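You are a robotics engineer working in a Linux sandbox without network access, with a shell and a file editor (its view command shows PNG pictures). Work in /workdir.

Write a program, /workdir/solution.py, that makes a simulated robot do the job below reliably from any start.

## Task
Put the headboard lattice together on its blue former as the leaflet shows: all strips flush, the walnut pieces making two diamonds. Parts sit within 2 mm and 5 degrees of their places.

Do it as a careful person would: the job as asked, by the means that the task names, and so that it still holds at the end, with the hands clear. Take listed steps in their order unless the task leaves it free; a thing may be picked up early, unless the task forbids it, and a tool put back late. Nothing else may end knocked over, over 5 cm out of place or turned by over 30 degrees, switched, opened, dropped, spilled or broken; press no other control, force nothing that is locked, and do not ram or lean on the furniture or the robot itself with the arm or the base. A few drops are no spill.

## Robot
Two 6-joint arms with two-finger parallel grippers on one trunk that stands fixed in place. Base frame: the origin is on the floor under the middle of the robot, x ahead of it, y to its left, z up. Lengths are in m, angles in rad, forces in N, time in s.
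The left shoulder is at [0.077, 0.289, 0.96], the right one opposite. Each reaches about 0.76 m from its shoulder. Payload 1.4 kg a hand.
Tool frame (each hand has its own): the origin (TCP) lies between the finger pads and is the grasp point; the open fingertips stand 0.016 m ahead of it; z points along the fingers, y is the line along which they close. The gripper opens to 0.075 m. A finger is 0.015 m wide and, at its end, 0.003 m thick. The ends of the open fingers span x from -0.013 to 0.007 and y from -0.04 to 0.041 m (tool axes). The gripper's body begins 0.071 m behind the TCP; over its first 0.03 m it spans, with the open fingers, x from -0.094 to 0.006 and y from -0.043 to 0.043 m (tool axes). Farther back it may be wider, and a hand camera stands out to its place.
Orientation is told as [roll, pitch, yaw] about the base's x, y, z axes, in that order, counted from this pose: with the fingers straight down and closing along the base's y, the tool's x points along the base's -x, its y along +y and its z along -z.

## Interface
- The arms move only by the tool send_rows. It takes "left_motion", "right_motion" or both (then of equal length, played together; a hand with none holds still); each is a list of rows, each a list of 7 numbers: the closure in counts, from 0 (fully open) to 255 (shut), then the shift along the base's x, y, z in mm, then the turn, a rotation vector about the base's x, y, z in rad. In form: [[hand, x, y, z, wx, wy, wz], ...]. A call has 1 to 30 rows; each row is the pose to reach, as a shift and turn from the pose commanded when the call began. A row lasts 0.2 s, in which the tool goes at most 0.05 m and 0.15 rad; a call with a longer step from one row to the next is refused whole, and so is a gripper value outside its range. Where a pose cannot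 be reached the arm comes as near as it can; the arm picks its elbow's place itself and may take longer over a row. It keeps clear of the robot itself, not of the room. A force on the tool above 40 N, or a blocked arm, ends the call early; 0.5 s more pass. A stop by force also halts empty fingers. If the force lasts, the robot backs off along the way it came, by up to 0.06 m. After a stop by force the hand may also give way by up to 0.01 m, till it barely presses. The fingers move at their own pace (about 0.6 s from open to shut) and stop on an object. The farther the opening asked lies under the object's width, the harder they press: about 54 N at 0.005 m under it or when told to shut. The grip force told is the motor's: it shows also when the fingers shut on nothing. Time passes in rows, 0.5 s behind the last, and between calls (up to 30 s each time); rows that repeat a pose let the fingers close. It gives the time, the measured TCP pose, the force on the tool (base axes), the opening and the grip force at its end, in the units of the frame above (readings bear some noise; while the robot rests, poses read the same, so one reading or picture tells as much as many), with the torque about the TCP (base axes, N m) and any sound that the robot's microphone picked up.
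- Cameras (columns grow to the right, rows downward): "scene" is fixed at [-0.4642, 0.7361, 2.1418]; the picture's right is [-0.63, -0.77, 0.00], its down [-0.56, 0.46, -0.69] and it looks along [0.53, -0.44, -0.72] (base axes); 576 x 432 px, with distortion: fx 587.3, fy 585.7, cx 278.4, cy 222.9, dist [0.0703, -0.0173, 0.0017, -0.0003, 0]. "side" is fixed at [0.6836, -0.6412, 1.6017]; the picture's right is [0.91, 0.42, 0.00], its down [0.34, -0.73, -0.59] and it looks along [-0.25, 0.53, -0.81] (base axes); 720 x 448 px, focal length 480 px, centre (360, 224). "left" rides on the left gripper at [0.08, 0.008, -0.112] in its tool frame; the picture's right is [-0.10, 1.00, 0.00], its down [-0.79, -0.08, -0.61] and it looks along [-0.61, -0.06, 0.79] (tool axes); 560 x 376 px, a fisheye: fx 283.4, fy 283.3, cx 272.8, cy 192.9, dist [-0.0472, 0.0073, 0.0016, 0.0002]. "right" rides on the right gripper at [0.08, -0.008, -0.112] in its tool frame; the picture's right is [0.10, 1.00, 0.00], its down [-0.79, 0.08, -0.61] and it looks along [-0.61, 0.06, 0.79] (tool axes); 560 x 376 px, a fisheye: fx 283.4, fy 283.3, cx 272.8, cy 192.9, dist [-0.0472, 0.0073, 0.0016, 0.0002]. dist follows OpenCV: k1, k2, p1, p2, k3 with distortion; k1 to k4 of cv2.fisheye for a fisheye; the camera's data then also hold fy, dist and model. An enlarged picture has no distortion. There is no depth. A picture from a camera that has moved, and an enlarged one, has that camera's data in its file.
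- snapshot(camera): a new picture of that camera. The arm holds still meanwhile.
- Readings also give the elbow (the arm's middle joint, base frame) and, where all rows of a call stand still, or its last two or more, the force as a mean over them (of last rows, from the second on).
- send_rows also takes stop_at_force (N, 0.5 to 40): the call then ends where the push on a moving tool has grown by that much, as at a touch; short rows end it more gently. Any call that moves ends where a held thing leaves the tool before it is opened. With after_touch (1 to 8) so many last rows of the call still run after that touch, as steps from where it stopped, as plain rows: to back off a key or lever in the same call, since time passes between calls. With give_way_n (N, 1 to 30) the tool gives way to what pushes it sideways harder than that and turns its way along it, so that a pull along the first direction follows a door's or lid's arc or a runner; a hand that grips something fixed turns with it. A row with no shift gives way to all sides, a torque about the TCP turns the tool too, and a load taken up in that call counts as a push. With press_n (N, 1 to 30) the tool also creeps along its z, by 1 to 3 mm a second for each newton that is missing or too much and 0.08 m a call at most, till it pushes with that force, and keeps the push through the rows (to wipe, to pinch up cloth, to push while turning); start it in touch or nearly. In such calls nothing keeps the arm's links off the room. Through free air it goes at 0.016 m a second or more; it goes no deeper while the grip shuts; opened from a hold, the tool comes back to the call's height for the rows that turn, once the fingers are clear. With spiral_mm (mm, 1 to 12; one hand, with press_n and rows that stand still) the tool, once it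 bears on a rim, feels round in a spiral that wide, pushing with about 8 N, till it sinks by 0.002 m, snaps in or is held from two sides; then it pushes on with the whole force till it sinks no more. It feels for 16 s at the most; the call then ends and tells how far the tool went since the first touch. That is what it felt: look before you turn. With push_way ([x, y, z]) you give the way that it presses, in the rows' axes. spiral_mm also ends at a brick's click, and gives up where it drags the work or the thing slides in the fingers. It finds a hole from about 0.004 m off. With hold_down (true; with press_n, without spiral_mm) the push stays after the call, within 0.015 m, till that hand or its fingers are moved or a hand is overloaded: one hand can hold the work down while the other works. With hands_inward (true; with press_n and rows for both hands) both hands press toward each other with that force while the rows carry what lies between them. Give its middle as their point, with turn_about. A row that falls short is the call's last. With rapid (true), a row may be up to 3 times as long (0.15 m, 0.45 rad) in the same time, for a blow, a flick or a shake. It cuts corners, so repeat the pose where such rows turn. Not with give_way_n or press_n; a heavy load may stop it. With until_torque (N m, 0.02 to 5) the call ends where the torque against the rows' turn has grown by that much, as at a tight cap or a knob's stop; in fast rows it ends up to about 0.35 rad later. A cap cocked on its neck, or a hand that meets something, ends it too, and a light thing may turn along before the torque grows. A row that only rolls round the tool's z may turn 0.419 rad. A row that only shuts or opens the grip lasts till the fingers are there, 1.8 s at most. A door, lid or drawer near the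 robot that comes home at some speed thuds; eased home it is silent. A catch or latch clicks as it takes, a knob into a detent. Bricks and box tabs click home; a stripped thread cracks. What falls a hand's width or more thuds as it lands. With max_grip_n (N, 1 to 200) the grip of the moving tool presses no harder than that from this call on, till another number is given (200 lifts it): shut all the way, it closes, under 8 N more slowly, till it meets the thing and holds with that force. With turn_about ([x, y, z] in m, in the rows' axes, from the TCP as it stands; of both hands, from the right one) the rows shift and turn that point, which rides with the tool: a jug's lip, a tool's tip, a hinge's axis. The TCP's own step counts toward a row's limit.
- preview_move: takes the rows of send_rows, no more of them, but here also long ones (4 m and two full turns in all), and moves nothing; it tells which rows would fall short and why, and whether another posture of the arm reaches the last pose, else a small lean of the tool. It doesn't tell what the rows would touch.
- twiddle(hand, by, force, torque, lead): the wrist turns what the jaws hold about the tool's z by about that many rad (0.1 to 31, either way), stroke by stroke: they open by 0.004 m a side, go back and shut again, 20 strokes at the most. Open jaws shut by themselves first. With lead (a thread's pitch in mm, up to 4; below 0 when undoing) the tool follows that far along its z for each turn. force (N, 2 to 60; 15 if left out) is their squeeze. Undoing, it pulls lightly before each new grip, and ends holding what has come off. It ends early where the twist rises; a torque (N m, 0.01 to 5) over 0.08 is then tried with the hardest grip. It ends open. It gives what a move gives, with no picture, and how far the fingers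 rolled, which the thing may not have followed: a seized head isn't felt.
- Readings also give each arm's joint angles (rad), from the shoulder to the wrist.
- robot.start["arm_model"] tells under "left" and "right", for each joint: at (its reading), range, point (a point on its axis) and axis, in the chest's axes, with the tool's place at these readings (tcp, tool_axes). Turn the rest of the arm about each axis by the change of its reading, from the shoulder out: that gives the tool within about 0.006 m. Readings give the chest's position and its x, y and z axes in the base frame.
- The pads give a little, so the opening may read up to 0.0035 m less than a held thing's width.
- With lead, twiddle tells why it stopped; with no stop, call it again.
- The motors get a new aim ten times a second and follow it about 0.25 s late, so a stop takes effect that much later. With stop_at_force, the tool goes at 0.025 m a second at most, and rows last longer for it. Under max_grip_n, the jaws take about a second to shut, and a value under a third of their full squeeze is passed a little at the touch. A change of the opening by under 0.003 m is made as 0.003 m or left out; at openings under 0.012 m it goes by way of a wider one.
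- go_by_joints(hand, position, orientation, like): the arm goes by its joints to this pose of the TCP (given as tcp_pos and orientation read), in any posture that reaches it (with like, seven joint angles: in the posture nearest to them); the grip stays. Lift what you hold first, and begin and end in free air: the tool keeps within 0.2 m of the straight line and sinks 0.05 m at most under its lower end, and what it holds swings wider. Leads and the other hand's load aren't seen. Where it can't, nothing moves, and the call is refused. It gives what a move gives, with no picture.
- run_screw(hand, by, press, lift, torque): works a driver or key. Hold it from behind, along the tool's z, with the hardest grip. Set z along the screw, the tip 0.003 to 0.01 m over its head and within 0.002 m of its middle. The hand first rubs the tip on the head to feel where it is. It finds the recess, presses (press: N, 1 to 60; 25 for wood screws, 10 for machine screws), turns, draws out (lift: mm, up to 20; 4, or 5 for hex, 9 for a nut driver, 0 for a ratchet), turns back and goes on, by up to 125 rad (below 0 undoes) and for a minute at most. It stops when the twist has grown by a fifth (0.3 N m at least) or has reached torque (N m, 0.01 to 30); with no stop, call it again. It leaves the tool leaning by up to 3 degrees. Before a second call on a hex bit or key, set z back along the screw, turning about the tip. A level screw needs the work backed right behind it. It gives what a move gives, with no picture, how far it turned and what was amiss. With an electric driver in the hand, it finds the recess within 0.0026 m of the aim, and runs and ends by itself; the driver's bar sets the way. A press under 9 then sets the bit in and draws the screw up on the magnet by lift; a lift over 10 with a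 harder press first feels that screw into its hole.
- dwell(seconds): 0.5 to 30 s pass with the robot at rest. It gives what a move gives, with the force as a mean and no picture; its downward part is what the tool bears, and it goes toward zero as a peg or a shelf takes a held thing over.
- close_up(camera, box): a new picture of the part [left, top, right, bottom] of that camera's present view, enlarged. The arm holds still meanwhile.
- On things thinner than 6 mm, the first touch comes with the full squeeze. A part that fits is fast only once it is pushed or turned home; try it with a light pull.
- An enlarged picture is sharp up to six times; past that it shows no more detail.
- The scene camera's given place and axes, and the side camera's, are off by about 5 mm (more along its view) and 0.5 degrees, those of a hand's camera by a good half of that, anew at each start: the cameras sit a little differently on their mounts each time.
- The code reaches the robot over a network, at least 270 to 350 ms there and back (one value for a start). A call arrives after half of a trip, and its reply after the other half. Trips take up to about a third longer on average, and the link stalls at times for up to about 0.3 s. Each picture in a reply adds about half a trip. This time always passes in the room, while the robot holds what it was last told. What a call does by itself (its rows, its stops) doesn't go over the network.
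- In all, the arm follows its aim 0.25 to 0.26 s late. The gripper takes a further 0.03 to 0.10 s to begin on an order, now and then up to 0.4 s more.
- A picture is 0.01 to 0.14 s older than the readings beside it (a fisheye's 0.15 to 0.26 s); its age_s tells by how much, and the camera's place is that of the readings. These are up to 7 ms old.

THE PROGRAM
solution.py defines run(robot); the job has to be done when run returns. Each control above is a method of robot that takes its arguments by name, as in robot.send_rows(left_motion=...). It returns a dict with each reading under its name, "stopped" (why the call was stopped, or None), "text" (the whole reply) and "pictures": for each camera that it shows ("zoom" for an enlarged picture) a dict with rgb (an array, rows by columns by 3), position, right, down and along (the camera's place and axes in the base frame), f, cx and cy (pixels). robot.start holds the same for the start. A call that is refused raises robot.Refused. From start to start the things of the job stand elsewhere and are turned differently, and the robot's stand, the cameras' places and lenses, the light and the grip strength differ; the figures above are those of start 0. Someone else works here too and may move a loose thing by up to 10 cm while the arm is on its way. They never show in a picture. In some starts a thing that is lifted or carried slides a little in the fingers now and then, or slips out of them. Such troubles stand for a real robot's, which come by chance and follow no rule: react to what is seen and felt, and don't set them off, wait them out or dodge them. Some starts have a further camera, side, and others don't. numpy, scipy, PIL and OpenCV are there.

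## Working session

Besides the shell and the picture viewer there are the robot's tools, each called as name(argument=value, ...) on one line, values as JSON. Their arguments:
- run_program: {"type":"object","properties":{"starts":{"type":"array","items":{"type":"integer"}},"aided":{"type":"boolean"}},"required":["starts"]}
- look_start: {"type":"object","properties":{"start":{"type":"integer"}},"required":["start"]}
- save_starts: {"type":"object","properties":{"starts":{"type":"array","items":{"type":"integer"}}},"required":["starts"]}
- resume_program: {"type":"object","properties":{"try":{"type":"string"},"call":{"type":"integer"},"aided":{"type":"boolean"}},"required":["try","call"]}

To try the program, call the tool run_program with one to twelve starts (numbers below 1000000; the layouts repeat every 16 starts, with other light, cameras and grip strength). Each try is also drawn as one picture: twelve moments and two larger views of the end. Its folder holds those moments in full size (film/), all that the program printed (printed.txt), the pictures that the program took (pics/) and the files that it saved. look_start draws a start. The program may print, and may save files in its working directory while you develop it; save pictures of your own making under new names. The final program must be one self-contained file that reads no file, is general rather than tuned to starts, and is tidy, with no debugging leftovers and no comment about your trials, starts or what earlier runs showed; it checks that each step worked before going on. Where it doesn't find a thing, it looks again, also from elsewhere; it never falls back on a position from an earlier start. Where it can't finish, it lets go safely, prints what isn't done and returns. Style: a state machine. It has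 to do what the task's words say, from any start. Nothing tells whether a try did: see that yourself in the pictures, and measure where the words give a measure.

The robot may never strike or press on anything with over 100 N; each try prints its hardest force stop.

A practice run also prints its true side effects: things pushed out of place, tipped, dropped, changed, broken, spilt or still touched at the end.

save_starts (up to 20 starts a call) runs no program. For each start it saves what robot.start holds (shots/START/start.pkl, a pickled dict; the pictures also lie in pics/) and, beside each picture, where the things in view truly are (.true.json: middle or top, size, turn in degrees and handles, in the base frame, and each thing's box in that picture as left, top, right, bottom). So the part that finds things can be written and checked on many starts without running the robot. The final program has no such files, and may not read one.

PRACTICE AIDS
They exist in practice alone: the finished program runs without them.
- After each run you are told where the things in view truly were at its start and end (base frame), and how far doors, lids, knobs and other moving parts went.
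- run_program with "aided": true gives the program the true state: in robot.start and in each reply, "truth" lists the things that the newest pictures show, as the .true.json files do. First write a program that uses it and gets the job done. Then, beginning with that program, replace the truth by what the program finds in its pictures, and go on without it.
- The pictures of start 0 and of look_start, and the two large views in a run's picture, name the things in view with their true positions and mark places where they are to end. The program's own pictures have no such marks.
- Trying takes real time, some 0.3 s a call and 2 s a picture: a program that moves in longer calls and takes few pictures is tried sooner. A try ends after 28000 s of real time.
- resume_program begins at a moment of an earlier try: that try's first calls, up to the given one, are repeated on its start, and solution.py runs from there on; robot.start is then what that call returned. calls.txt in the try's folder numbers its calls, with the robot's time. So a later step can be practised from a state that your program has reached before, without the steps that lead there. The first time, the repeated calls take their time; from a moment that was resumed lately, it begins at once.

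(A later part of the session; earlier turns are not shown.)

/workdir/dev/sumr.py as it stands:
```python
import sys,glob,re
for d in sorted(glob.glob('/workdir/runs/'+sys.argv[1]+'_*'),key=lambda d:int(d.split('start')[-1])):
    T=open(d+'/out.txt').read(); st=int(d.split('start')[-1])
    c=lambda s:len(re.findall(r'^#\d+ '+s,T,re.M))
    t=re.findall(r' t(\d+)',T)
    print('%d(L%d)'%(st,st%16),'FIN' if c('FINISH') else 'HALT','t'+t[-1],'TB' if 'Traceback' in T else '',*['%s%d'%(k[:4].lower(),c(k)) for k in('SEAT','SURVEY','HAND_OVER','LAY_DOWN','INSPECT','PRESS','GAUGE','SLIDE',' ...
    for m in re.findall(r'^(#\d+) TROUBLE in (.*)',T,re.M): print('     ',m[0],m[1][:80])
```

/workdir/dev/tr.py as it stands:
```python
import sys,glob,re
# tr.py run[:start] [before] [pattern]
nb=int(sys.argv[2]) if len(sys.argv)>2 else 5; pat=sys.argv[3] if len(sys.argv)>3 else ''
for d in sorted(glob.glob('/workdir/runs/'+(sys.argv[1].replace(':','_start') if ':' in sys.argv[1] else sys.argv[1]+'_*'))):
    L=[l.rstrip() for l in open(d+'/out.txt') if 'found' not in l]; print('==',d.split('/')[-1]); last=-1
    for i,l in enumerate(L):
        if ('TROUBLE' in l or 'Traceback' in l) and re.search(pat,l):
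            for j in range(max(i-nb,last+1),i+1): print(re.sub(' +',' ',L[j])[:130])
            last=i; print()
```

run_program(starts=[65,77,72,73,66,75,76,69,64,67,62,63])

```text
start 65: the program ran to its end; ended at 1448 s after 608 calls; force stops 0; side effects: none; picture: runs/050_start65/film.png
truly, at the start (base frame, m): long lattice strip middle [0.4, 0.0, 0.749], turned -90.0 degrees; long lattice strip middle [0.441, 0.0, 0.749], turned -90.0 degrees; long lattice strip middle [0.482, 0.0, 0.749], turned -90.0 degrees; short lattice strip middle [0.55, 0.216, 0.749], turned -90.0 degrees; short lattice strip middle [0.55, 0.256, 0.749], turned -90.0 degrees; short lattice strip middle [0.55, 0.296, 0.749], turned -90.0 degrees; short lattice strip middle [0.55, 0.336, 0.749], turned -90.0 degrees; short lattice strip middle [0.55, 0.376, 0.749], turned -90.0 degrees; walnut diagonal middle [0.427, -0.294, 0.749], turned -89.0 degrees; walnut diagonal middle [0.616, -0.344, 0.749], turned 9.0 degrees; walnut diagonal middle [0.49, -0.296, 0.749], turned 0.0 degrees; walnut diagonal middle [0.384, -0.258, 0.749], turned -82.0 degrees; walnut diagonal middle [0.497, -0.373, 0.734], turned -4.0 degrees; walnut diagonal middle [0.448, -0.199, 0.749], turned -9.0 degrees; walnut diagonal middle [0.689, -0.225, 0.749], turned 171.0 degrees; walnut diagonal middle [0.695, -0.296, 0.749], turned 6.0 degrees
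truly, at the end (base frame, m): long lattice strip middle [0.68, 0.007, 0.774], turned -90.0 degrees; long lattice strip middle [0.54, 0.006, 0.774], turned -90.0 degrees; long lattice strip middle [0.61, 0.006, 0.774], turned -90.0 degrees; short lattice strip middle [0.61, 0.007, 0.774], turned -90.0 degrees; short lattice strip middle [0.609, 0.076, 0.774], turned -90.0 degrees; short lattice strip middle [0.61, -0.063, 0.774], turned -90.0 degrees; short lattice strip middle [0.611, -0.134, 0.774], turned -90.0 degrees; short lattice strip middle [0.609, 0.146, 0.774], turned -89.0 degrees; walnut diagonal middle [0.575, -0.029, 0.774], turned 46.0 degrees; walnut diagonal middle [0.574, 0.111, 0.774], turned 46.0 degrees; walnut diagonal middle [0.575, -0.099, 0.774], turned -46.0 degrees; walnut diagonal middle [0.574, 0.041, 0.774], turned -45.0 degrees; walnut diagonal middle [0.644, 0.112, 0.774], turned -45.0 degrees; walnut diagonal middle [0.645, -0.028, 0.774], turned 135.0 degrees; walnut diagonal middle [0.644, 0.042, 0.774], turned -134.0 degrees; walnut diagonal middle [0.645, -0.098, 0.774], turned 46.0 degrees
Could not pick a part up: the left arm was stopped: stopped in row 6 (left hand): the held thing left the tool; the commanded pose is now the measured one

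start 77: the program ran to its end; ended at 1609 s after 646 calls; force stops 0; side effects: none; picture: runs/050_start77/film.png
truly, at the start (base frame, m): long lattice strip middle [0.359, -0.309, 0.749], turned 89.0 degrees; long lattice strip middle [0.391, -0.1, 0.749], turned -90.0 degrees; long lattice strip middle [0.432, -0.1, 0.749], turned -90.0 degrees; short lattice strip middle [0.5, 0.116, 0.749], turned -90.0 degrees; short lattice strip middle [0.5, 0.156, 0.749], turned -90.0 degrees; short lattice strip middle [0.5, 0.196, 0.749], turned -90.0 degrees; short lattice strip middle [0.53, 0.241, 0.749], turned -88.0 degrees; short lattice strip middle [0.5, 0.276, 0.749], turned -90.0 degrees; walnut diagonal middle [0.44, -0.316, 0.749], turned 0.0 degrees; walnut diagonal middle [0.506, -0.348, 0.749], turned -169.0 degrees; walnut diagonal middle [0.43, -0.419, 0.749], turned -174.0 degrees; walnut diagonal middle [0.51, -0.472, 0.734], turned 2.0 degrees; walnut diagonal middle [0.584, -0.375, 0.749], turned -78.0 degrees; walnut diagonal middle [0.653, -0.351, 0.749], turned 136.0 degrees; walnut diagonal middle [0.66, -0.46, 0.743], turned 81.0 degrees; walnut diagonal middle [0.56, -0.436, 0.749], turned 0.0 degrees
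truly, at the end (base frame, m): long lattice strip middle [0.64, -0.096, 0.774], turned 91.0 degrees; long lattice strip middle [0.5, -0.099, 0.774], turned -89.0 degrees; long lattice strip middle [0.57, -0.097, 0.774], turned -89.0 degrees; short lattice strip middle [0.571, -0.167, 0.774], turned -89.0 degrees; short lattice strip middle [0.57, -0.097, 0.774], turned -89.0 degrees; short lattice strip middle [0.566, 0.043, 0.774], turned -89.0 degrees; short lattice strip middle [0.568, -0.028, 0.774], turned -89.0 degrees; short lattice strip middle [0.573, -0.237, 0.774], turned -89.0 degrees; walnut diagonal middle [0.536, -0.203, 0.774], turned -45.0 degrees; walnut diagonal middle [0.535, -0.133, 0.774], turned -134.0 degrees; walnut diagonal middle [0.532, 0.007, 0.774], turned -133.0 degrees; walnut diagonal middle [0.605, -0.131, 0.774], turned 136.0 degrees; walnut diagonal middle [0.606, -0.201, 0.774], turned 47.0 degrees; walnut diagonal middle [0.604, -0.062, 0.774], turned -134.0 degrees; walnut diagonal middle [0.602, 0.008, 0.774], turned 135.0 degrees; walnut diagonal middle [0.534, -0.063, 0.774], turned -44.0 degrees
Could not pick a part up: the walnut piece lies otherwise than it seemed

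start 72: the program ran to its end; ended at 1331 s after 538 calls; force stops 0; side effects: none; picture: runs/050_start72/film.png
truly, at the start (base frame, m): long lattice strip middle [0.35, 0.0, 0.749], turned -90.0 degrees; long lattice strip middle [0.391, 0.0, 0.749], turned -90.0 degrees; long lattice strip middle [0.432, 0.0, 0.749], turned -90.0 degrees; short lattice strip middle [0.438, 0.207, 0.749], turned 95.0 degrees; short lattice strip middle [0.53, 0.249, 0.749], turned -86.0 degrees; short lattice strip middle [0.494, 0.284, 0.749], turned 90.0 degrees; short lattice strip middle [0.5, 0.336, 0.749], turned -90.0 degrees; short lattice strip middle [0.5, 0.376, 0.749], turned -90.0 degrees; walnut diagonal middle [0.444, -0.38, 0.734], turned 167.0 degrees; walnut diagonal middle [0.618, -0.388, 0.74], turned 145.0 degrees; walnut diagonal middle [0.356, -0.326, 0.749], turned 74.0 degrees; walnut diagonal middle [0.644, -0.307, 0.749], turned 120.0 degrees; walnut diagonal middle [0.355, -0.235, 0.749], turned -13.0 degrees; walnut diagonal middle [0.491, -0.237, 0.749], turned 88.0 degrees; walnut diagonal middle [0.458, -0.28, 0.749], turned 85.0 degrees; walnut diagonal middle [0.557, -0.292, 0.749], turned -107.0 degrees
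truly, at the end (base frame, m): long lattice strip middle [0.633, -0.003, 0.774], turned -90.0 degrees; long lattice strip middle [0.493, -0.003, 0.774], turned -90.0 degrees; long lattice strip middle [0.563, -0.003, 0.774], turned -90.0 degrees; short lattice strip middle [0.562, -0.143, 0.774], turned 90.0 degrees; short lattice strip middle [0.562, -0.073, 0.774], turned -90.0 degrees; short lattice strip middle [0.563, -0.003, 0.774], turned 90.0 degrees; short lattice strip middle [0.563, 0.067, 0.774], turned -90.0 degrees; short lattice strip middle [0.563, 0.137, 0.774], turned -90.0 degrees; walnut diagonal middle [0.598, 0.102, 0.774], turned 134.0 degrees; walnut diagonal middle [0.528, 0.102, 0.774], turned -134.0 degrees; walnut diagonal middle [0.527, -0.038, 0.774], turned 45.0 degrees; walnut diagonal middle [0.598, 0.032, 0.774], turned -135.0 degrees; walnut diagonal middle [0.597, -0.038, 0.774], turned 134.0 degrees; walnut diagonal middle [0.528, 0.032, 0.774], turned 135.0 degrees; walnut diagonal middle [0.597, -0.108, 0.774], turned 45.0 degrees; walnut diagonal middle [0.527, -0.108, 0.774], turned 134.0 degrees

start 73: the program ran to its end; ended at 1298 s after 525 calls; force stops 0; side effects: none; picture: runs/050_start73/film.png
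truly, at the start (base frame, m): long lattice strip middle [0.35, -0.1, 0.749], turned -90.0 degrees; long lattice strip middle [0.391, -0.1, 0.749], turned -90.0 degrees; long lattice strip middle [0.432, -0.1, 0.749], turned -90.0 degrees; short lattice strip middle [0.462, 0.107, 0.749], turned 95.0 degrees; short lattice strip middle [0.446, 0.163, 0.749], turned -85.0 degrees; short lattice strip middle [0.5, 0.196, 0.749], turned -90.0 degrees; short lattice strip middle [0.5, 0.236, 0.749], turned -90.0 degrees; short lattice strip middle [0.53, 0.275, 0.749], turned 94.0 degrees; walnut diagonal middle [0.469, -0.387, 0.749], turned 35.0 degrees; walnut diagonal middle [0.536, -0.349, 0.749], turned -93.0 degrees; walnut diagonal middle [0.737, -0.402, 0.74], turned -40.0 degrees; walnut diagonal middle [0.338, -0.439, 0.749], turned -143.0 degrees; walnut diagonal middle [0.341, -0.373, 0.749], turned 153.0 degrees; walnut diagonal middle [0.654, -0.394, 0.749], turned -75.0 degrees; walnut diagonal middle [0.338, -0.313, 0.749], turned 29.0 degrees; walnut diagonal middle [0.441, -0.476, 0.734], turned 175.0 degrees
truly, at the end (base frame, m): long lattice strip middle [0.631, -0.107, 0.774], turned -89.0 degrees; long lattice strip middle [0.491, -0.109, 0.774], turned -89.0 degrees; long lattice strip middle [0.561, -0.108, 0.774], turned -89.0 degrees; short lattice strip middle [0.559, 0.032, 0.774], turned 91.0 degrees; short lattice strip middle [0.561, -0.178, 0.774], turned -89.0 degrees; short lattice strip middle [0.562, -0.248, 0.774], turned -90.0 degrees; short lattice strip middle [0.56, -0.038, 0.774], turned -89.0 degrees; short lattice strip middle [0.56, -0.108, 0.774], turned 91.0 degrees; walnut diagonal middle [0.526, -0.143, 0.774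], turned 46.0 degrees; walnut diagonal middle [0.526, -0.213, 0.774], turned 135.0 degrees; walnut diagonal middle [0.595, -0.073, 0.774], turned 46.0 degrees; walnut diagonal middle [0.596, -0.212, 0.774], turned -134.0 degrees; walnut diagonal middle [0.525, -0.074, 0.774], turned 135.0 degrees; walnut diagonal middle [0.595, -0.143, 0.774], turned -45.0 degrees; walnut diagonal middle [0.524, -0.003, 0.774], turned 46.0 degrees; walnut diagonal middle [0.594, -0.003, 0.774], turned 135.0 degrees

start 66: the program ran to its end; ended at 1240 s after 506 calls; force stops 0; side effects: none; picture: runs/050_start66/film.png
truly, at the start (base frame, m): long lattice strip middle [0.242, -0.059, 0.749], turned 84.0 degrees; long lattice strip middle [0.291, -0.1, 0.749], turned -90.0 degrees; long lattice strip middle [0.332, -0.1, 0.749], turned -90.0 degrees; short lattice strip middle [0.4, 0.116, 0.749], turned -90.0 degrees; short lattice strip middle [0.4, 0.156, 0.749], turned -90.0 degrees; short lattice strip middle [0.4, 0.196, 0.749], turned -90.0 degrees; short lattice strip middle [0.4, 0.236, 0.749], turned -90.0 degrees; short lattice strip middle [0.4, 0.276, 0.749], turned -90.0 degrees; walnut diagonal middle [0.328, -0.326, 0.749], turned -33.0 degrees; walnut diagonal middle [0.241, -0.398, 0.749], turned -141.0 degrees; walnut diagonal middle [0.34, -0.396, 0.749], turned 0.0 degrees; walnut diagonal middle [0.264, -0.48, 0.734], turned 176.0 degrees; walnut diagonal middle [0.547, -0.458, 0.749], turned 127.0 degrees; walnut diagonal middle [0.472, -0.452, 0.749], turned -44.0 degrees; walnut diagonal middle [0.528, -0.318, 0.749], turned 176.0 degrees; walnut diagonal middle [0.233, -0.31, 0.749], turned 161.0 degrees
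truly, at the end (base frame, m): long lattice strip middle [0.391, -0.1, 0.774], turned 90.0 degrees; long lattice strip middle [0.461, -0.1, 0.774], turned -90.0 degrees; long lattice strip middle [0.531, -0.1, 0.774], turned -90.0 degrees; short lattice strip middle [0.461, -0.1, 0.774], turned -90.0 degrees; short lattice strip middle [0.461, 0.04, 0.774], turned -90.0 degrees; short lattice strip middle [0.461, -0.17, 0.774], turned -90.0 degrees; short lattice strip middle [0.461, -0.24, 0.774], turned -90.0 degrees; short lattice strip middle [0.461, -0.03, 0.774], turned -90.0 degrees; walnut diagonal middle [0.425, 0.005, 0.774], turned 46.0 degrees; walnut diagonal middle [0.496, -0.136, 0.774], turned 135.0 degrees; walnut diagonal middle [0.425, -0.066, 0.774], turned -45.0 degrees; walnut diagonal middle [0.495, 0.005, 0.774], turned 135.0 degrees; walnut diagonal middle [0.496, -0.205, 0.774], turned -134.0 degrees; walnut diagonal middle [0.425, -0.206, 0.774], turned -45.0 degrees; walnut diagonal middle [0.425, -0.136, 0.774], turned -135.0 degrees; walnut diagonal middle [0.496, -0.065, 0.774], turned -134.0 degrees

start 75: the program ran to its end; ended at 1354 s after 567 calls; force stops 0; side effects: none; picture: runs/050_start75/film.png
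truly, at the start (base frame, m): long lattice strip middle [0.404, -0.215, 0.749], turned 87.0 degrees; long lattice strip middle [0.441, -0.05, 0.749], turned -90.0 degrees; long lattice strip middle [0.482, -0.05, 0.749], turned -90.0 degrees; short lattice strip middle [0.55, 0.166, 0.749], turned -90.0 degrees; short lattice strip middle [0.55, 0.206, 0.749], turned -90.0 degrees; short lattice strip middle [0.55, 0.246, 0.749], turned -90.0 degrees; short lattice strip middle [0.55, 0.286, 0.749], turned -90.0 degrees; short lattice strip middle [0.55, 0.326, 0.749], turned -90.0 degrees; walnut diagonal middle [0.49, -0.266, 0.749], turned 0.0 degrees; walnut diagonal middle [0.49, -0.306, 0.749], turned 0.0 degrees; walnut diagonal middle [0.49, -0.346, 0.749], turned 0.0 degrees; walnut diagonal middle [0.486, -0.431, 0.74], turned -179.0 degrees; walnut diagonal middle [0.619, -0.271, 0.749], turned 20.0 degrees; walnut diagonal middle [0.61, -0.306, 0.749], turned 0.0 degrees; walnut diagonal middle [0.61, -0.346, 0.749], turned 0.0 degrees; walnut diagonal middle [0.651, -0.43, 0.739], turned -146.0 degrees
truly, at the end (base frame, m): long lattice strip middle [0.677, -0.044, 0.774], turned 92.0 degrees; long lattice strip middle [0.537, -0.048, 0.774], turned -88.0 degrees; long lattice strip middle [0.607, -0.046, 0.774], turned -88.0 degrees; short lattice strip middle [0.609, -0.116, 0.774], turned -88.0 degrees; short lattice strip middle [0.611, -0.186, 0.774], turned -88.0 degrees; short lattice strip middle [0.603, 0.093, 0.774], turned -88.0 degrees; short lattice strip middle [0.607, -0.046, 0.774], turned -88.0 degrees; short lattice strip middle [0.605, 0.023, 0.774], turned -88.0 degrees; walnut diagonal middle [0.64, -0.011, 0.774], turned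 47.0 degrees; walnut diagonal middle [0.575, -0.152, 0.774], turned -44.0 degrees; walnut diagonal middle [0.643, -0.08, 0.774], turned -44.0 degrees; walnut diagonal middle [0.571, -0.013, 0.774], turned -43.0 degrees; walnut diagonal middle [0.644, -0.15, 0.774], turned 47.0 degrees; walnut diagonal middle [0.568, 0.057, 0.774], turned 47.0 degrees; walnut diagonal middle [0.573, -0.082, 0.774], turned 47.0 degrees; walnut diagonal middle [0.638, 0.059, 0.774], turned 136.0 degrees
Could not guide the part into its place: the short strip does not go in
Could not pick a part up: the walnut piece is not where it was

start 76: the program ran to its end; ended at 1334 s after 545 calls; force stops 0; side effects: none; picture: runs/050_start76/film.png
truly, at the start (base frame, m): long lattice strip middle [0.4, 0.05, 0.749], turned -90.0 degrees; long lattice strip middle [0.441, 0.05, 0.749], turned -90.0 degrees; long lattice strip middle [0.482, 0.05, 0.749], turned -90.0 degrees; short lattice strip middle [0.55, 0.266, 0.749], turned -90.0 degrees; short lattice strip middle [0.55, 0.306, 0.749], turned -90.0 degrees; short lattice strip middle [0.55, 0.346, 0.749], turned -90.0 degrees; short lattice strip middle [0.55, 0.386, 0.749], turned -90.0 degrees; short lattice strip middle [0.55, 0.426, 0.749], turned -90.0 degrees; walnut diagonal middle [0.428, -0.135, 0.749], turned 0.0 degrees; walnut diagonal middle [0.502, -0.185, 0.749], turned 43.0 degrees; walnut diagonal middle [0.558, -0.197, 0.749], turned 92.0 degrees; walnut diagonal middle [0.426, -0.244, 0.749], turned 91.0 degrees; walnut diagonal middle [0.615, -0.2, 0.749], turned 47.0 degrees; walnut diagonal middle [0.703, -0.189, 0.749], turned 45.0 degrees; walnut diagonal middle [0.652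, -0.29, 0.749], turned 37.0 degrees; walnut diagonal middle [0.555, -0.286, 0.749], turned 29.0 degrees
truly, at the end (base frame, m): long lattice strip middle [0.679, 0.081, 0.774], turned -89.0 degrees; long lattice strip middle [0.539, 0.077, 0.774], turned -89.0 degrees; long lattice strip middle [0.609, 0.079, 0.774], turned -89.0 degrees; short lattice strip middle [0.612, -0.061, 0.774], turned -89.0 degrees; short lattice strip middle [0.608, 0.079, 0.774], turned -89.0 degrees; short lattice strip middle [0.605, 0.219, 0.774], turned -89.0 degrees; short lattice strip middle [0.607, 0.149, 0.774], turned -89.0 degrees; short lattice strip middle [0.61, 0.009, 0.774], turned -89.0 degrees; walnut diagonal middle [0.573, 0.113, 0.774], turned -44.0 degrees; walnut diagonal middle [0.574, 0.043, 0.774], turned 46.0 degrees; walnut diagonal middle [0.644, 0.045, 0.774], turned -44.0 degrees; walnut diagonal middle [0.645, -0.025, 0.774], turned 47.0 degrees; walnut diagonal middle [0.571, 0.183, 0.774], turned 47.0 degrees; walnut diagonal middle [0.641, 0.185, 0.774], turned 136.0 degrees; walnut diagonal middle [0.643, 0.115, 0.774], turned 46.0 degrees; walnut diagonal middle [0.575, -0.027, 0.774], turned -45.0 degrees

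start 69: the program ran to its end; ended at 1210 s after 476 calls; force stops 0; side effects: none; picture: runs/050_start69/film.png
truly, at the start (base frame, m): long lattice strip middle [0.3, -0.15, 0.749], turned -90.0 degrees; long lattice strip middle [0.341, -0.15, 0.749], turned -90.0 degrees; long lattice strip middle [0.382, -0.15, 0.749], turned -90.0 degrees; short lattice strip middle [0.45, 0.066, 0.749], turned -90.0 degrees; short lattice strip middle [0.45, 0.106, 0.749], turned -90.0 degrees; short lattice strip middle [0.45, 0.146, 0.749], turned -90.0 degrees; short lattice strip middle [0.468, 0.196, 0.749], turned 89.0 degrees; short lattice strip middle [0.45, 0.226, 0.749], turned -90.0 degrees; walnut diagonal middle [0.39, -0.366, 0.749], turned 0.0 degrees; walnut diagonal middle [0.39, -0.406, 0.749], turned 0.0 degrees; walnut diagonal middle [0.572, -0.45, 0.749], turned 89.0 degrees; walnut diagonal middle [0.513, -0.541, 0.745], turned 64.0 degrees; walnut diagonal middle [0.51, -0.366, 0.749], turned 0.0 degrees; walnut diagonal middle [0.466, -0.472, 0.749], turned -174.0 degrees; walnut diagonal middle [0.356, -0.464, 0.749], turned 72.0 degrees; walnut diagonal middle [0.268, -0.45, 0.74], turned 41.0 degrees
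truly, at the end (base frame, m): long lattice strip middle [0.441, -0.15, 0.774], turned -90.0 degrees; long lattice strip middle [0.511, -0.15, 0.774], turned -90.0 degrees; long lattice strip middle [0.581, -0.15, 0.774], turned -90.0 degrees; short lattice strip middle [0.511, -0.08, 0.774], turned -90.0 degrees; short lattice strip middle [0.511, -0.15, 0.774], turned -90.0 degrees; short lattice strip middle [0.511, -0.009, 0.774], turned -90.0 degrees; short lattice strip middle [0.511, -0.22, 0.774], turned 90.0 degrees; short lattice strip middle [0.511, -0.29, 0.774], turned -90.0 degrees; walnut diagonal middle [0.545, -0.255, 0.774], turned 45.0 degrees; walnut diagonal middle [0.475, -0.185, 0.774], turned 45.0 degrees; walnut diagonal middle [0.545, -0.185, 0.774], turned 135.0 degrees; walnut diagonal middle [0.545, -0.115, 0.774], turned 45.0 degrees; walnut diagonal middle [0.475, -0.045, 0.774], turned 45.0 degrees; walnut diagonal middle [0.475, -0.255, 0.774], turned 135.0 degrees; walnut diagonal middle [0.475, -0.115, 0.774], turned -45.0 degrees; walnut diagonal middle [0.546, -0.045, 0.774], turned 135.0 degrees

start 64: the program ran to its end; ended at 1229 s after 509 calls; force stops 0; side effects: none; picture: runs/050_start64/film.png
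truly, at the start (base frame, m): long lattice strip middle [0.35, 0.0, 0.749], turned -90.0 degrees; long lattice strip middle [0.391, 0.0, 0.749], turned -90.0 degrees; long lattice strip middle [0.432, 0.0, 0.749], turned -90.0 degrees; short lattice strip middle [0.5, 0.216, 0.749], turned -90.0 degrees; short lattice strip middle [0.483, 0.254, 0.749], turned 93.0 degrees; short lattice strip middle [0.5, 0.296, 0.749], turned -90.0 degrees; short lattice strip middle [0.574, 0.329, 0.749], turned -88.0 degrees; short lattice strip middle [0.5, 0.376, 0.749], turned -90.0 degrees; walnut diagonal middle [0.352, -0.237, 0.749], turned -43.0 degrees; walnut diagonal middle [0.659, -0.347, 0.749], turned 143.0 degrees; walnut diagonal middle [0.428, -0.313, 0.749], turned 177.0 degrees; walnut diagonal middle [0.34, -0.346, 0.749], turned 122.0 degrees; walnut diagonal middle [0.411, -0.225, 0.749], turned -87.0 degrees; walnut diagonal middle [0.61, -0.243, 0.749], turned 6.0 degrees; walnut diagonal middle [0.56, -0.296, 0.749], turned 0.0 degrees; walnut diagonal middle [0.56, -0.336, 0.749], turned 0.0 degrees
truly, at the end (base frame, m): long lattice strip middle [0.626, 0.012, 0.774], turned -90.0 degrees; long lattice strip middle [0.486, 0.011, 0.774], turned -90.0 degrees; long lattice strip middle [0.556, 0.011, 0.774], turned -90.0 degrees; short lattice strip middle [0.557, -0.129, 0.774], turned -90.0 degrees; short lattice strip middle [0.556, -0.059, 0.774], turned 90.0 degrees; short lattice strip middle [0.556, 0.081, 0.774], turned -90.0 degrees; short lattice strip middle [0.556, 0.012, 0.774], turned -90.0 degrees; short lattice strip middle [0.555, 0.152, 0.774], turned -90.0 degrees; walnut diagonal middle [0.521, 0.046, 0.774], turned -45.0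 degrees; walnut diagonal middle [0.59, 0.116, 0.774], turned 134.0 degrees; walnut diagonal middle [0.591, -0.094, 0.774], turned -134.0 degrees; walnut diagonal middle [0.591, -0.023, 0.774], turned 135.0 degrees; walnut diagonal middle [0.52, 0.116, 0.774], turned -134.0 degrees; walnut diagonal middle [0.591, 0.047, 0.774], turned 46.0 degrees; walnut diagonal middle [0.521, -0.024, 0.774], turned 45.0 degrees; walnut diagonal middle [0.521, -0.094, 0.774], turned -45.0 degrees

start 67: the program ran to its end; ended at 1305 s after 509 calls; force stops 0; side effects: none; picture: runs/050_start67/film.png
truly, at the start (base frame, m): long lattice strip middle [0.3, -0.05, 0.749], turned -90.0 degrees; long lattice strip middle [0.341, -0.05, 0.749], turned -90.0 degrees; long lattice strip middle [0.382, -0.05, 0.749], turned -90.0 degrees; short lattice strip middle [0.365, 0.172, 0.749], turned -96.0 degrees; short lattice strip middle [0.45, 0.206, 0.749], turned -90.0 degrees; short lattice strip middle [0.45, 0.246, 0.749], turned -90.0 degrees; short lattice strip middle [0.493, 0.28, 0.749], turned 86.0 degrees; short lattice strip middle [0.45, 0.326, 0.749], turned -90.0 degrees; walnut diagonal middle [0.39, -0.266, 0.749], turned 0.0 degrees; walnut diagonal middle [0.39, -0.306, 0.749], turned 0.0 degrees; walnut diagonal middle [0.485, -0.329, 0.749], turned 145.0 degrees; walnut diagonal middle [0.362, -0.399, 0.749], turned 65.0 degrees; walnut diagonal middle [0.51, -0.266, 0.749], turned 0.0 degrees; walnut diagonal middle [0.607, -0.313, 0.749], turned 22.0 degrees; walnut diagonal middle [0.499, -0.398, 0.749], turned -143.0 degrees; walnut diagonal middle [0.279, -0.375, 0.749], turned 16.0 degrees
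truly, at the end (base frame, m): long lattice strip middle [0.441, -0.05, 0.774], turned -90.0 degrees; long lattice strip middle [0.511, -0.05, 0.774], turned -90.0 degrees; long lattice strip middle [0.581, -0.05, 0.774], turned -90.0 degrees; short lattice strip middle [0.511, -0.121, 0.774], turned -90.0 degrees; short lattice strip middle [0.511, -0.191, 0.774], turned -90.0 degrees; short lattice strip middle [0.511, 0.09, 0.774], turned -90.0 degrees; short lattice strip middle [0.511, -0.05, 0.774], turned 90.0 degrees; short lattice strip middle [0.511, 0.019, 0.774], turned -90.0 degrees; walnut diagonal middle [0.475, -0.015, 0.774], turned 135.0 degrees; walnut diagonal middle [0.545, 0.055, 0.774], turned 135.0 degrees; walnut diagonal middle [0.476, -0.156, 0.774], turned 135.0 degrees; walnut diagonal middle [0.475, 0.054, 0.774], turned 45.0 degrees; walnut diagonal middle [0.546, -0.156, 0.774], turned 45.0 degrees; walnut diagonal middle [0.476, -0.086, 0.774], turned 45.0 degrees; walnut diagonal middle [0.546, -0.016, 0.774], turned -135.0 degrees; walnut diagonal middle [0.546, -0.086, 0.774], turned 135.0 degrees
Could not guide the part into its place: the walnut piece does not go in
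Could not guide the part into its place: the walnut piece does not go in

start 62: the program ran to its end; ended at 1216 s after 501 calls; force stops 0; side effects: none; picture: runs/050_start62/film.png
truly, at the start (base frame, m): long lattice strip middle [0.35, -0.1, 0.749], turned -90.0 degrees; long lattice strip middle [0.391, -0.1, 0.749], turned -90.0 degrees; long lattice strip middle [0.432, -0.1, 0.749], turned -90.0 degrees; short lattice strip middle [0.5, 0.116, 0.749], turned -90.0 degrees; short lattice strip middle [0.5, 0.156, 0.749], turned -90.0 degrees; short lattice strip middle [0.5, 0.196, 0.749], turned -90.0 degrees; short lattice strip middle [0.5, 0.236, 0.749], turned -90.0 degrees; short lattice strip middle [0.5, 0.276, 0.749], turned -90.0 degrees; walnut diagonal middle [0.403, -0.433, 0.749], turned 177.0 degrees; walnut diagonal middle [0.475, -0.47, 0.74], turned -3.0 degrees; walnut diagonal middle [0.47, -0.36, 0.749], turned -48.0 degrees; walnut diagonal middle [0.374, -0.47, 0.74], turned 180.0 degrees; walnut diagonal middle [0.582, -0.332, 0.749], turned -5.0 degrees; walnut diagonal middle [0.596, -0.375, 0.749], turned 1.0 degrees; walnut diagonal middle [0.351, -0.367, 0.749], turned 105.0 degrees; walnut diagonal middle [0.631, -0.483, 0.745], turned -53.0 degrees
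truly, at the end (base frame, m): long lattice strip middle [0.626, -0.1, 0.774], turned -89.0 degrees; long lattice strip middle [0.486, -0.102, 0.774], turned -89.0 degrees; long lattice strip middle [0.556, -0.101, 0.774], turned -89.0 degrees; short lattice strip middle [0.557, -0.171, 0.774], turned -89.0 degrees; short lattice strip middle [0.556, -0.101, 0.774], turned -89.0 degrees; short lattice strip middle [0.555, -0.032, 0.774], turned -89.0 degrees; short lattice strip middle [0.554, 0.038, 0.774], turned -89.0 degrees; short lattice strip middle [0.558, -0.241, 0.774], turned -89.0 degrees; walnut diagonal middle [0.519, 0.003, 0.774], turned -133.0 degrees; walnut diagonal middle [0.59, -0.066, 0.774], turned 46.0 degrees; walnut diagonal middle [0.52, -0.067, 0.774], turned -44.0 degrees; walnut diagonal middle [0.591, -0.136, 0.774], turned 136.0 degrees; walnut diagonal middle [0.521, -0.137, 0.774], turned 46.0 degrees; walnut diagonal middle [0.522, -0.207, 0.774], turned -45.0 degrees; walnut diagonal middle [0.592, -0.205, 0.774], turned -133.0 degrees; walnut diagonal middle [0.589, 0.004, 0.774], turned -45.0 degrees
Could not pick a part up: the short strip is not where it was

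start 63: the program ran to its end; ended at 1172 s after 479 calls; force stops 0; side effects: none; picture: runs/050_start63/film.png
truly, at the start (base frame, m): long lattice strip middle [0.3, -0.1, 0.749], turned -90.0 degrees; long lattice strip middle [0.341, -0.1, 0.749], turned -90.0 degrees; long lattice strip middle [0.382, -0.1, 0.749], turned -90.0 degrees; short lattice strip middle [0.45, 0.116, 0.749], turned -90.0 degrees; short lattice strip middle [0.45, 0.156, 0.749], turned -90.0 degrees; short lattice strip middle [0.561, 0.194, 0.749], turned 93.0 degrees; short lattice strip middle [0.45, 0.236, 0.749], turned -90.0 degrees; short lattice strip middle [0.45, 0.276, 0.749], turned -90.0 degrees; walnut diagonal middle [0.609, -0.345, 0.749], turned 43.0 degrees; walnut diagonal middle [0.3, -0.476, 0.74], turned -167.0 degrees; walnut diagonal middle [0.39, -0.396, 0.749], turned 0.0 degrees; walnut diagonal middle [0.313, -0.393, 0.749], turned 88.0 degrees; walnut diagonal middle [0.51, -0.316, 0.749], turned 0.0 degrees; walnut diagonal middle [0.473, -0.385, 0.749], turned -55.0 degrees; walnut diagonal middle [0.458, -0.474, 0.74], turned 1.0 degrees; walnut diagonal middle [0.567, -0.445, 0.749], turned 65.0 degrees
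truly, at the end (base frame, m): long lattice strip middle [0.44, -0.1, 0.774], turned -90.0 degrees; long lattice strip middle [0.51, -0.1, 0.774], turned -90.0 degrees; long lattice strip middle [0.581, -0.1, 0.774], turned -90.0 degrees; short lattice strip middle [0.511, -0.1, 0.774], turned -90.0 degrees; short lattice strip middle [0.511, -0.03, 0.774], turned -90.0 degrees; short lattice strip middle [0.511, 0.04, 0.774], turned 90.0 degrees; short lattice strip middle [0.511, -0.17, 0.774], turned -90.0 degrees; short lattice strip middle [0.511, -0.24, 0.774], turned -90.0 degrees; walnut diagonal middle [0.475, 0.005, 0.774], turned 45.0 degrees; walnut diagonal middle [0.545, -0.205, 0.774], turned -135.0 degrees; walnut diagonal middle [0.545, -0.065, 0.774], turned 46.0 degrees; walnut diagonal middle [0.475, -0.135, 0.774], turned -135.0 degrees; walnut diagonal middle [0.545, -0.135, 0.774], turned -45.0 degrees; walnut diagonal middle [0.475, -0.205, 0.774], turned -45.0 degrees; walnut diagonal middle [0.475, -0.065, 0.774], turned -45.0 degrees; walnut diagonal middle [0.545, 0.005, 0.774], turned -46.0 degrees
```

```bash
cd /workdir; cp -r src src_v8; python dev/sumr.py 050; python t44.py '050_*' | tail -30; python dev/tr.py 050 12 | cut -c1-150
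```

```text
62(L14) FIN t1210  seat16 surv2 lay_2 insp8 0
      #153 pick : the short strip is not where it was
63(L15) FIN t1166  seat16 surv1 lay_3 insp5 0
64(L0) FIN t1222  seat16 surv1 lay_3 insp4 0
65(L1) FIN t1442  seat16 surv2 hand1 lay_3 insp3 pres1 gaug2 slid1 stop1 0
      #258 pick : the left arm was stopped: stopped in row 6 (left hand): the held thing le
66(L2) FIN t1235  seat16 surv1 hand1 lay_4 insp6 gaug1 0
67(L3) FIN t1299  seat18 surv1 lay_2 insp12 0
      #422 seat : the walnut piece does not go in
      #432 seat : the walnut piece does not go in
69(L5) FIN t1204  seat16 surv1 hand1 lay_2 insp7 gaug1 0
72(L8) FIN t1324  seat16 surv1 hand1 lay_3 insp5 gaug1 0
73(L9) FIN t1292  seat16 surv1 hand1 lay_1 insp5 gaug2 slid1 0
75(L11) FIN t1347  seat17 surv2 hand1 lay_2 insp5 0
      #216 seat : the short strip does not go in
      #495 pick : the walnut piece is not where it was
76(L12) FIN t1328  seat16 surv1 lay_4 insp5 0
77(L13) FIN t1603  seat16 surv2 hand2 lay_3 insp5 gaug3 slid2 rake1 0
      #543 pick : the walnut piece lies otherwise than it seemed
73 329 r x -35, y 35    ok  5  cor x  3.1 ya  0.2 yb -1.6 za 12.6 zb 17.6  sw x -1.0 ya  0.7 yb  1.3 za  1.8 zb  4.1  fin x -0.2 ya -0.2 yb -0.0 z -0.1
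73 354 r x -35, y 105   ok  5  cor x  2.9 ya -2.5 yb -4.8 za  9.3 zb 16.3  sw x  1.3 ya -2.0 yb -2.2 za  2.8 zb  4.5  fin x  0.6 ya -1.2 yb -1.5 z -0.6
73 376 r x 35, y -105   ok  5  cor x  2.9 ya -2.3 yb -4.2 za 10.5 zb 16.7  sw x  0.5 ya -2.2 yb -1.5 za  4.1 zb  5.9  fin x -0.3 ya -1.4 yb -0.9 z -0.5
73 401 r x 35, y -35    ok  5  cor x -0.4 ya -0.8 yb -2.2 za 12.3 zb 18.8  sw x -2.1 ya -0.6 yb  0.3 za  5.8 zb  8.7  fin x -3.3 ya -0.2 yb  0.3 z -1.0
73 425 r x 35, y 35     ok  5  cor x  1.1 ya -3.2 yb -5.6 za 10.4 zb 17.2  sw x  0.6 ya -2.7 yb -3.0 za  5.1 zb  6.5  fin x -0.2 ya -1.6 yb -1.9 z -0.2
73 485 l x 35, y 105    ok  5  cor x  2.1 ya -1.1 yb -3.7 za 13.0 zb 19.5  sw x  1.3 ya -0.5 yb -0.6 za  5.3 zb  6.2  fin x  0.6 ya -0.4 yb -0.4 z  0.2
75 329 r x -35, y -105  ok  5  cor x  2.7 ya -2.1 yb -4.2 za 12.3 zb 19.1  sw x  0.1 ya  0.1 yb -0.0 za  1.8 zb  3.9  fin x -1.7 ya -0.2 yb -0.4 z -0.7
75 352 r x -35, y -35   ok  5  cor x  2.3 ya -1.4 yb -4.6 za 11.1 zb 17.2  sw x  1.8 ya -1.6 yb -2.0 za  2.3 zb  3.3  fin x -0.2 ya -0.3 yb -0.8 z  0.0
75 378 r x -35, y 35    ok  5  cor x  1.8 ya -1.5 yb -3.4 za 12.4 zb 19.2  sw x  0.2 ya  1.2 yb  1.5 za  0.7 zb  3.4  fin x -0.3 ya  0.3 yb  0.4 z -0.5
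75 403 r x -35, y 105   ok  5  cor x  3.9 ya -0.9 yb -3.4 za  9.0 zb 15.3  sw x  3.1 ya -0.8 yb -1.1 za  0.6 zb  1.3  fin x  1.8 ya -0.3 yb -0.7 z -0.6
75 428 r x 35, y -105   ok  8  cor x -1.6 ya -3.7 yb -5.8 za 12.2 zb 19.4  sw x -2.2 ya -2.9 yb -2.7 za 15.4 zb 18.3  fin x  0.2 ya -0.3 yb -0.3 z -0.1
75 456 r x 35, y -35    ok  5  cor x  2.6 ya -1.8 yb -3.8 za 13.0 zb 19.2  sw x  0.1 ya  0.4 yb  0.6 za  1.4 zb  3.4  fin x -1.6 ya  0.1 yb  0.1 z -0.9
75 480 r x 35, y 35     ok  5  cor x  4.4 ya -0.6 yb -3.2 za  9.8 zb 15.6  sw x  3.7 ya -0.6 yb -0.7 za -0.6 zb -0.4  fin x  2.0 ya -1.0 yb -1.7 z -0.5
75 519 l x 35, y 105    ok  5  cor x  3.5 ya -0.5 yb -2.8 za 12.8 zb 19.1  sw x  2.1 ya  0.7 yb  0.6 za  8.1 zb  9.7  fin x -0.0 ya  0.2 yb  0.2 z -0.1
76 299 r x -35, y -105  ok  5  cor x  2.7 ya -0.5 yb -1.8 za 13.2 zb 19.0  sw x  0.2 ya  0.3 yb  0.6 za  2.3 zb  4.9  fin x  0.3 ya -0.0 yb -0.3 z -0.6
76 320 r x -35, y -35   ok  5  cor x  1.4 ya -2.0 yb -4.2 za  9.8 zb 16.9  sw x  0.4 ya -1.8 yb -1.5 za  4.2 zb  6.7  fin x  0.1 ya -1.0 yb -0.8 z -0.3
76 344 r x -35, y 105   ok  5  cor x  1.0 ya -0.9 yb -2.3 za 11.9 zb 19.7  sw x  0.5 ya -0.9 yb -0.3 za  4.1 zb  7.2  fin x -0.2 ya -0.6 yb -0.1 z  2.7
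76 368 l x -35, y 35    ok  5  cor x -1.8 ya -0.3 yb -1.8 za 11.3 zb 19.2  sw x -2.5 ya  0.4 yb  1.1 za  5.2 zb  8.3  fin x -3.2 ya  0.4 yb  1.2 z  0.2
76 395 r x 35, y -105   ok  5  cor x  1.5 ya -1.5 yb -3.5 za  9.9 zb 17.0  sw x  0.6 ya -0.7 yb -0.4 za  2.4 zb  4.4  fin x -0.2 ya  0.2 yb  0.6 z -0.3
76 417 r x 35, y 35     ok  5  cor x -1.0 ya -1.2 yb -3.2 za  9.1 zb 18.1  sw x -1.6 ya -1.1 yb -0.6 za  3.2 zb  6.3  fin x -1.9 ya  0.0 yb  0.2 z -0.8
76 456 l x 35, y -35    ok  5  cor x  3.5 ya  0.4 yb -1.4 za 10.2 zb 16.8  sw x  1.9 ya  0.3 yb  0.7 za  3.8 zb  4.6  fin x -0.0 ya  0.3 yb  0.7 z -0.3
76 501 l x 35, y 105    ok  7  cor x  4.1 ya  0.5 yb -1.5 za 10.4 zb 16.7  sw x  1.1 ya  0.7 yb  1.1 za  5.8 zb  7.3  fin x -0.9 ya  1.4 yb  0.9 z  2.0
77 298 r x -35, y -105  ok  5  cor x  2.2 ya  0.3 yb -1.9 za 12.0 zb 17.8  sw x  0.5 ya -0.1 yb  0.1 za  2.4 zb  4.7  fin x -0.5 ya -0.2 yb -0.4 z -0.9
77 322 r x -35, y -35   ok  5  cor x  3.5 ya -1.2 yb -2.7 za 10.3 zb 16.1  sw x  1.1 ya -0.9 yb -0.1 za  3.5 zb  5.3  fin x -0.0 ya -0.4 yb  0.3 z -0.6
77 347 r x -35, y 35    ok  5  cor x  0.6 ya -0.4 yb -1.9 za 13.3 zb 19.7  sw x -0.8 ya -0.3 yb -0.3 za  5.9 zb  8.4  fin x -1.3 ya -0.9 yb -0.8 z -1.1
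77 369 r x -35, y 105   ok  5  cor x  1.0 ya -0.3 yb -1.9 za  9.9 zb 16.6  sw x -0.1 ya -0.6 yb -0.0 za  4.1 zb  6.0  fin x -0.8 ya  0.0 yb  0.3 z -0.8
77 394 r x 35, y -105   ok  5  cor x  1.6 ya -1.5 yb -3.4 za 10.8 zb 17.4  sw x  0.2 ya -0.8 yb -0.6 za  4.3 zb  6.4  fin x -1.2 ya  0.5 yb  0.7 z -0.9
77 423 r x 35, y 35     ok  5  cor x -1.4 ya -2.0 yb -4.1 za 10.7 zb 18.3  sw x -2.4 ya -1.2 yb -1.2 za  6.1 zb  8.8  fin x -3.4 ya  0.2 yb  0.2 z -1.0
77 527 r x 35, y -35    ok  5  cor x  0.7 ya -1.3 yb -2.4 za 12.0 zb 18.0  sw x -1.4 ya -0.6 yb  0.4 za  2.7 zb  5.4  fin x -3.1 ya -0.0 yb  0.8 z -0.6
77 605 l x 35, y 105    ok  5  cor x -2.3 ya -0.6 yb -1.9 za 12.4 zb 20.8  sw x -1.8 ya  0.6 yb  1.3 za  6.4 zb  9.1  fin x -2.0 ya  0.5 yb  1.1 z  0.2
== 050_start62
#132 part q 0.65 -0.5 2.1 1.2 | -0.9 0.4 0.2
#135 took w 9.0 0.7 0.0 0.5 | 0.0 0.1 0.0
#137 SEAT left t326 short strip at x 0, y 0
#139 look x-18.5 A -4.5 43.3 B -5.1 45.4 r -5.1 q 0.07 0.30 dF [-1.7 -0.5 0.6] dH 1.3 0.2 -2.2 | 0.1 0.5 -0.1
#144 play x -7.8 A 0.4 11.3 B 0.2 8.7 r -0.4 f 0.4 1.0 0.2
#145 play x -2.5 A 0.3 5.4 B 0.6 6.1 r -0.6 f -2.2 -2.0 -0.1
#146 play x -2.3 A -0.1 0.0 B -0.0 1.0 r -0.5 f -1.6 -1.7 0.3
#149 CHECK left t361
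#151 place short strip at x 0, y 0 [-0. -0.1] q 0.82 0.82
#151 CHOOSE 0.2s short strip [502 117 746 y-0 up1.0] along -35 dir [ 0.3 0. -0.9]
#151 PICK left t363
#153 part q 0.52 -0.5 -1.2 0.5 | -1.6 0.5 0.1 REJECTED
#153 TROUBLE in pick : the short strip is not where it was

== 050_start63
== 050_start64
== 050_start65
#239 look x-18.7 A -2.4 46.9 B -2.2 49.1 r -5.0 q 0.93 0.84 dF [-1.8 -0.1 -0.9] dH 0.0 0.0 -0.2 | 0.0 -0.0 -0.0
#244 play x -9.0 A 0.1 11.1 B 0.4 8.8 r -0.1 f 3.1 1.8 0.9
#245 play x 0.8 A 0.3 0.9 B 0.5 -0.3 r 0.2 f -0.6 0.4 0.0
#246 play x 0.7 A 0.2 -0.9 B 0.4 -2.2 r 0.2 f 1.3 0.7 1.3
#249 CHECK left t572
#251 place short strip at x 0, y 140 [-0.1 -0.7] q 0.77 0.77
#251 CHOOSE 0.1s short strip [544 347 746 y0 up1.0] along -35 dir [ 0.6 0. -0.8]
#251 PICK left t574
#253 part q 0.88 -1.2 -0.2 -2.2 | 0.1 -0.5 0.7
#255 part q 0.88 0.4 -1.0 0.6 | -0.2 0.1 -0.1
#257 took w 9.1 -0.4 0.0 0.3 | 0.0 0.2 0.0
#258 STOP stopped in row 6 (left hand): the held thing left the tool; the commanded pose is now the measured one
#258 TROUBLE in pick : the left arm was stopped: stopped in row 6 (left hand): the held thing left the tool; the commanded pose is

== 050_start66
== 050_start67
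#404 place walnut piece at x 35, y 35 [0.1 0.7] q 0.67 0.67
#404 CHOOSE 4.1s walnut piece [275 -370 747 y11 up1.0] along -9 dir [-0.3 0. -0.9]
#404 PICK right t1037
#406 part q 0.73 -3.5 -0.8 2.7 | 0.1 0.8 7.4
#409 part q 0.66 0.4 1.3 2.2 | 2.1 -0.6 1.4
#411 took w 7.0 -0.0 0.0 -1.4 | 0.0 0.3 0.0
#413 SEAT right t1058 walnut piece at x 35, y -35
#415 look x-12.2 A -4.5 41.9 B -6.5 41.4 r 0.3 q 0.31 0.22 dF [-0.6 -0.5 2.2] dH 0.2 0.5 -0.1 | -0.0 0.0 0.3
#419 play x-13.0 A -0.4 28.2 B -2.2 29.2 r -0.4 f 1.1 2.1 4.0
#420 play x-12.2 A -1.4 15.5 B -3.4 23.0 r -3.4 f 0.1 -3.6 2.2
#421 play x 13.7 A -0.3 10.3 B -3.9 13.7 r -3.4 f -0.9 0.5 1.3
#422 play x 15.8 A 3.3 31.8 B -0.5 31.7 r -3.0 f 0.4 0.2 -1.0
#422 TROUBLE in seat : the walnut piece does not go in

#422 RECOVER right t1089
#424 SEAT right t1090 walnut piece at x 35, y -35
#426 look x -8.9 A 3.4 46.4 B 2.2 45.9 r 0.7 q 0.35 0.29 dF [ 1.1 -1.9 1.8] dH 0.2 0.0 0.1 | -0.0 0.0 0.1
#429 play x-13.1 A -1.2 21.0 B -3.3 21.9 r 0.1 f 0.5 -1.8 2.9
#430 play x-13.6 A -0.1 12.8 B -2.0 20.0 r -2.2 f 0.4 -4.8 0.3
#431 play x 15.0 A -0.6 7.1 B -1.5 10.9 r -2.7 f -0.1 -3.3 0.1
#432 play x 12.5 A -3.3 30.7 B -4.6 31.7 r -2.9 f 0.3 -2.1 -0.7
#432 TROUBLE in seat : the walnut piece does not go in

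== 050_start69
== 050_start72
== 050_start73
== 050_start75
#199 place short strip at x 0, y 0 [-0.1 -0.1] q 0.96 0.97
#199 CHOOSE 0.0s short strip [538 321 748 y-1 up1.0] along -35 dir [ 0.2 0. -1. ]
#199 PICK left t462
#201 part q 0.91 0.1 3.7 -1.3 | 0.0 -0.6 0.3
#203 part q 0.89 -0.3 0.1 0.2 | -0.0 0.2 0.0
#205 took w 9.0 0.1 0.0 -0.2 | 0.0 -0.2 0.0
#207 SEAT left t476 short strip at x 0, y 70
#209 look x-16.1 A -2.1 48.0 B -2.5 49.1 r -5.2 q 0.90 0.83 dF [-1.2 -0.7 -0.7] dH -0.1 -0.0 -0.2 | 0.1 -0.2 -0.0
#213 play x-12.9 A -3.1 22.5 B -3.1 22.4 r -0.6 f 3.8 2.7 4.6
#214 play x-13.2 A -2.5 22.0 B -1.4 22.9 r -1.0 f 3.3 3.1 5.5
#215 play x-16.4 A-12.0 21.3 B-13.8 25.3 r -1.4 f -1.8 -2.6 6.1
#216 play x-15.6 A-11.6 35.5 B-13.8 36.5 r -1.1 f 1.0 0.9 -1.0
#216 TROUBLE in seat : the short strip does not go in

#480 SEAT right t1132 walnut piece at x 35, y 35
#482 look x-10.4 A -7.2 47.8 B-11.1 48.2 r 0.1 q 0.96 0.79 dF [0.1 6.8 0.1] dH 0.0 0.1 0.2 | 0.1 -0.3 -0.3
#485 play x -9.4 A 1.6 18.8 B -0.5 18.0 r 0.2 f 2.2 0.7 2.1
#486 play x -8.9 A 2.1 14.1 B -0.1 20.4 r -2.5 f -1.5 -0.4 3.4
#487 play x 4.4 A -0.6 9.8 B -3.2 15.6 r -3.3 f -3.5 -1.1 0.8
#488 play x 3.7 A -0.6 -0.6 B -0.7 -0.4 r -0.7 f 2.9 0.4 0.7
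#489 play x 2.0 A -1.0 0.1 B -1.7 -1.0 r 0.0 f -3.1 -1.0 3.1
#491 CHECK right t1166
#493 place walnut piece at x 35, y 35 [0.4 1.2] q 0.86 0.87
#493 CHOOSE 3.4s walnut piece [630 -434 748 y29 up1.0] along 0 dir [ 0.6 0. -0.8]
#493 PICK right t1168
#495 part q 0.36 -14.7 -8.2 -5.1 | -88.5 -6.7 -0.9 REJECTED
#495 TROUBLE in pick : the walnut piece is not where it was

== 050_start76
== 050_start77
#527 SEAT right t1312 walnut piece at x 35, y -35
#529 look x-10.5 A -3.5 43.4 B -4.9 43.9 r -0.7 q 0.23 0.55 dF [ 1.1 -2.4 2.5] dH 0.1 -0.0 0.0 | 0.2 -0.0 -0.3
#532 play x-12.2 A 0.6 23.9 B -1.4 24.0 r 0.1 f 1.4 2.3 4.3
#533 play x-14.6 A -1.6 13.2 B -2.8 21.0 r -3.0 f -0.6 -0.6 1.3
#534 play x 0.7 A -1.3 12.0 B -2.4 18.0 r -3.0 f -3.8 -0.4 0.3
#535 play x -1.4 A -0.6 2.7 B 0.4 5.4 r -0.1 f 0.2 3.0 0.9
#536 play x -3.1 A -0.0 -1.0 B 0.8 -0.1 r 0.3 f 0.6 0.5 1.2
#539 CHECK right t1347
#541 place walnut piece at x 35, y -35 [0.2 0.8] q 0.69 0.69
#541 CHOOSE 3.5s walnut piece [668 -448 743 y69 up0.0] along -9 dir [ 0.4 0.8 -0.5]
#541 PICK right t1349
#543 part q 0.81 2.7 3.8 -15.8 | -1.4 -7.0 -2.8
#543 TROUBLE in pick : the walnut piece lies otherwise than it seemed
```

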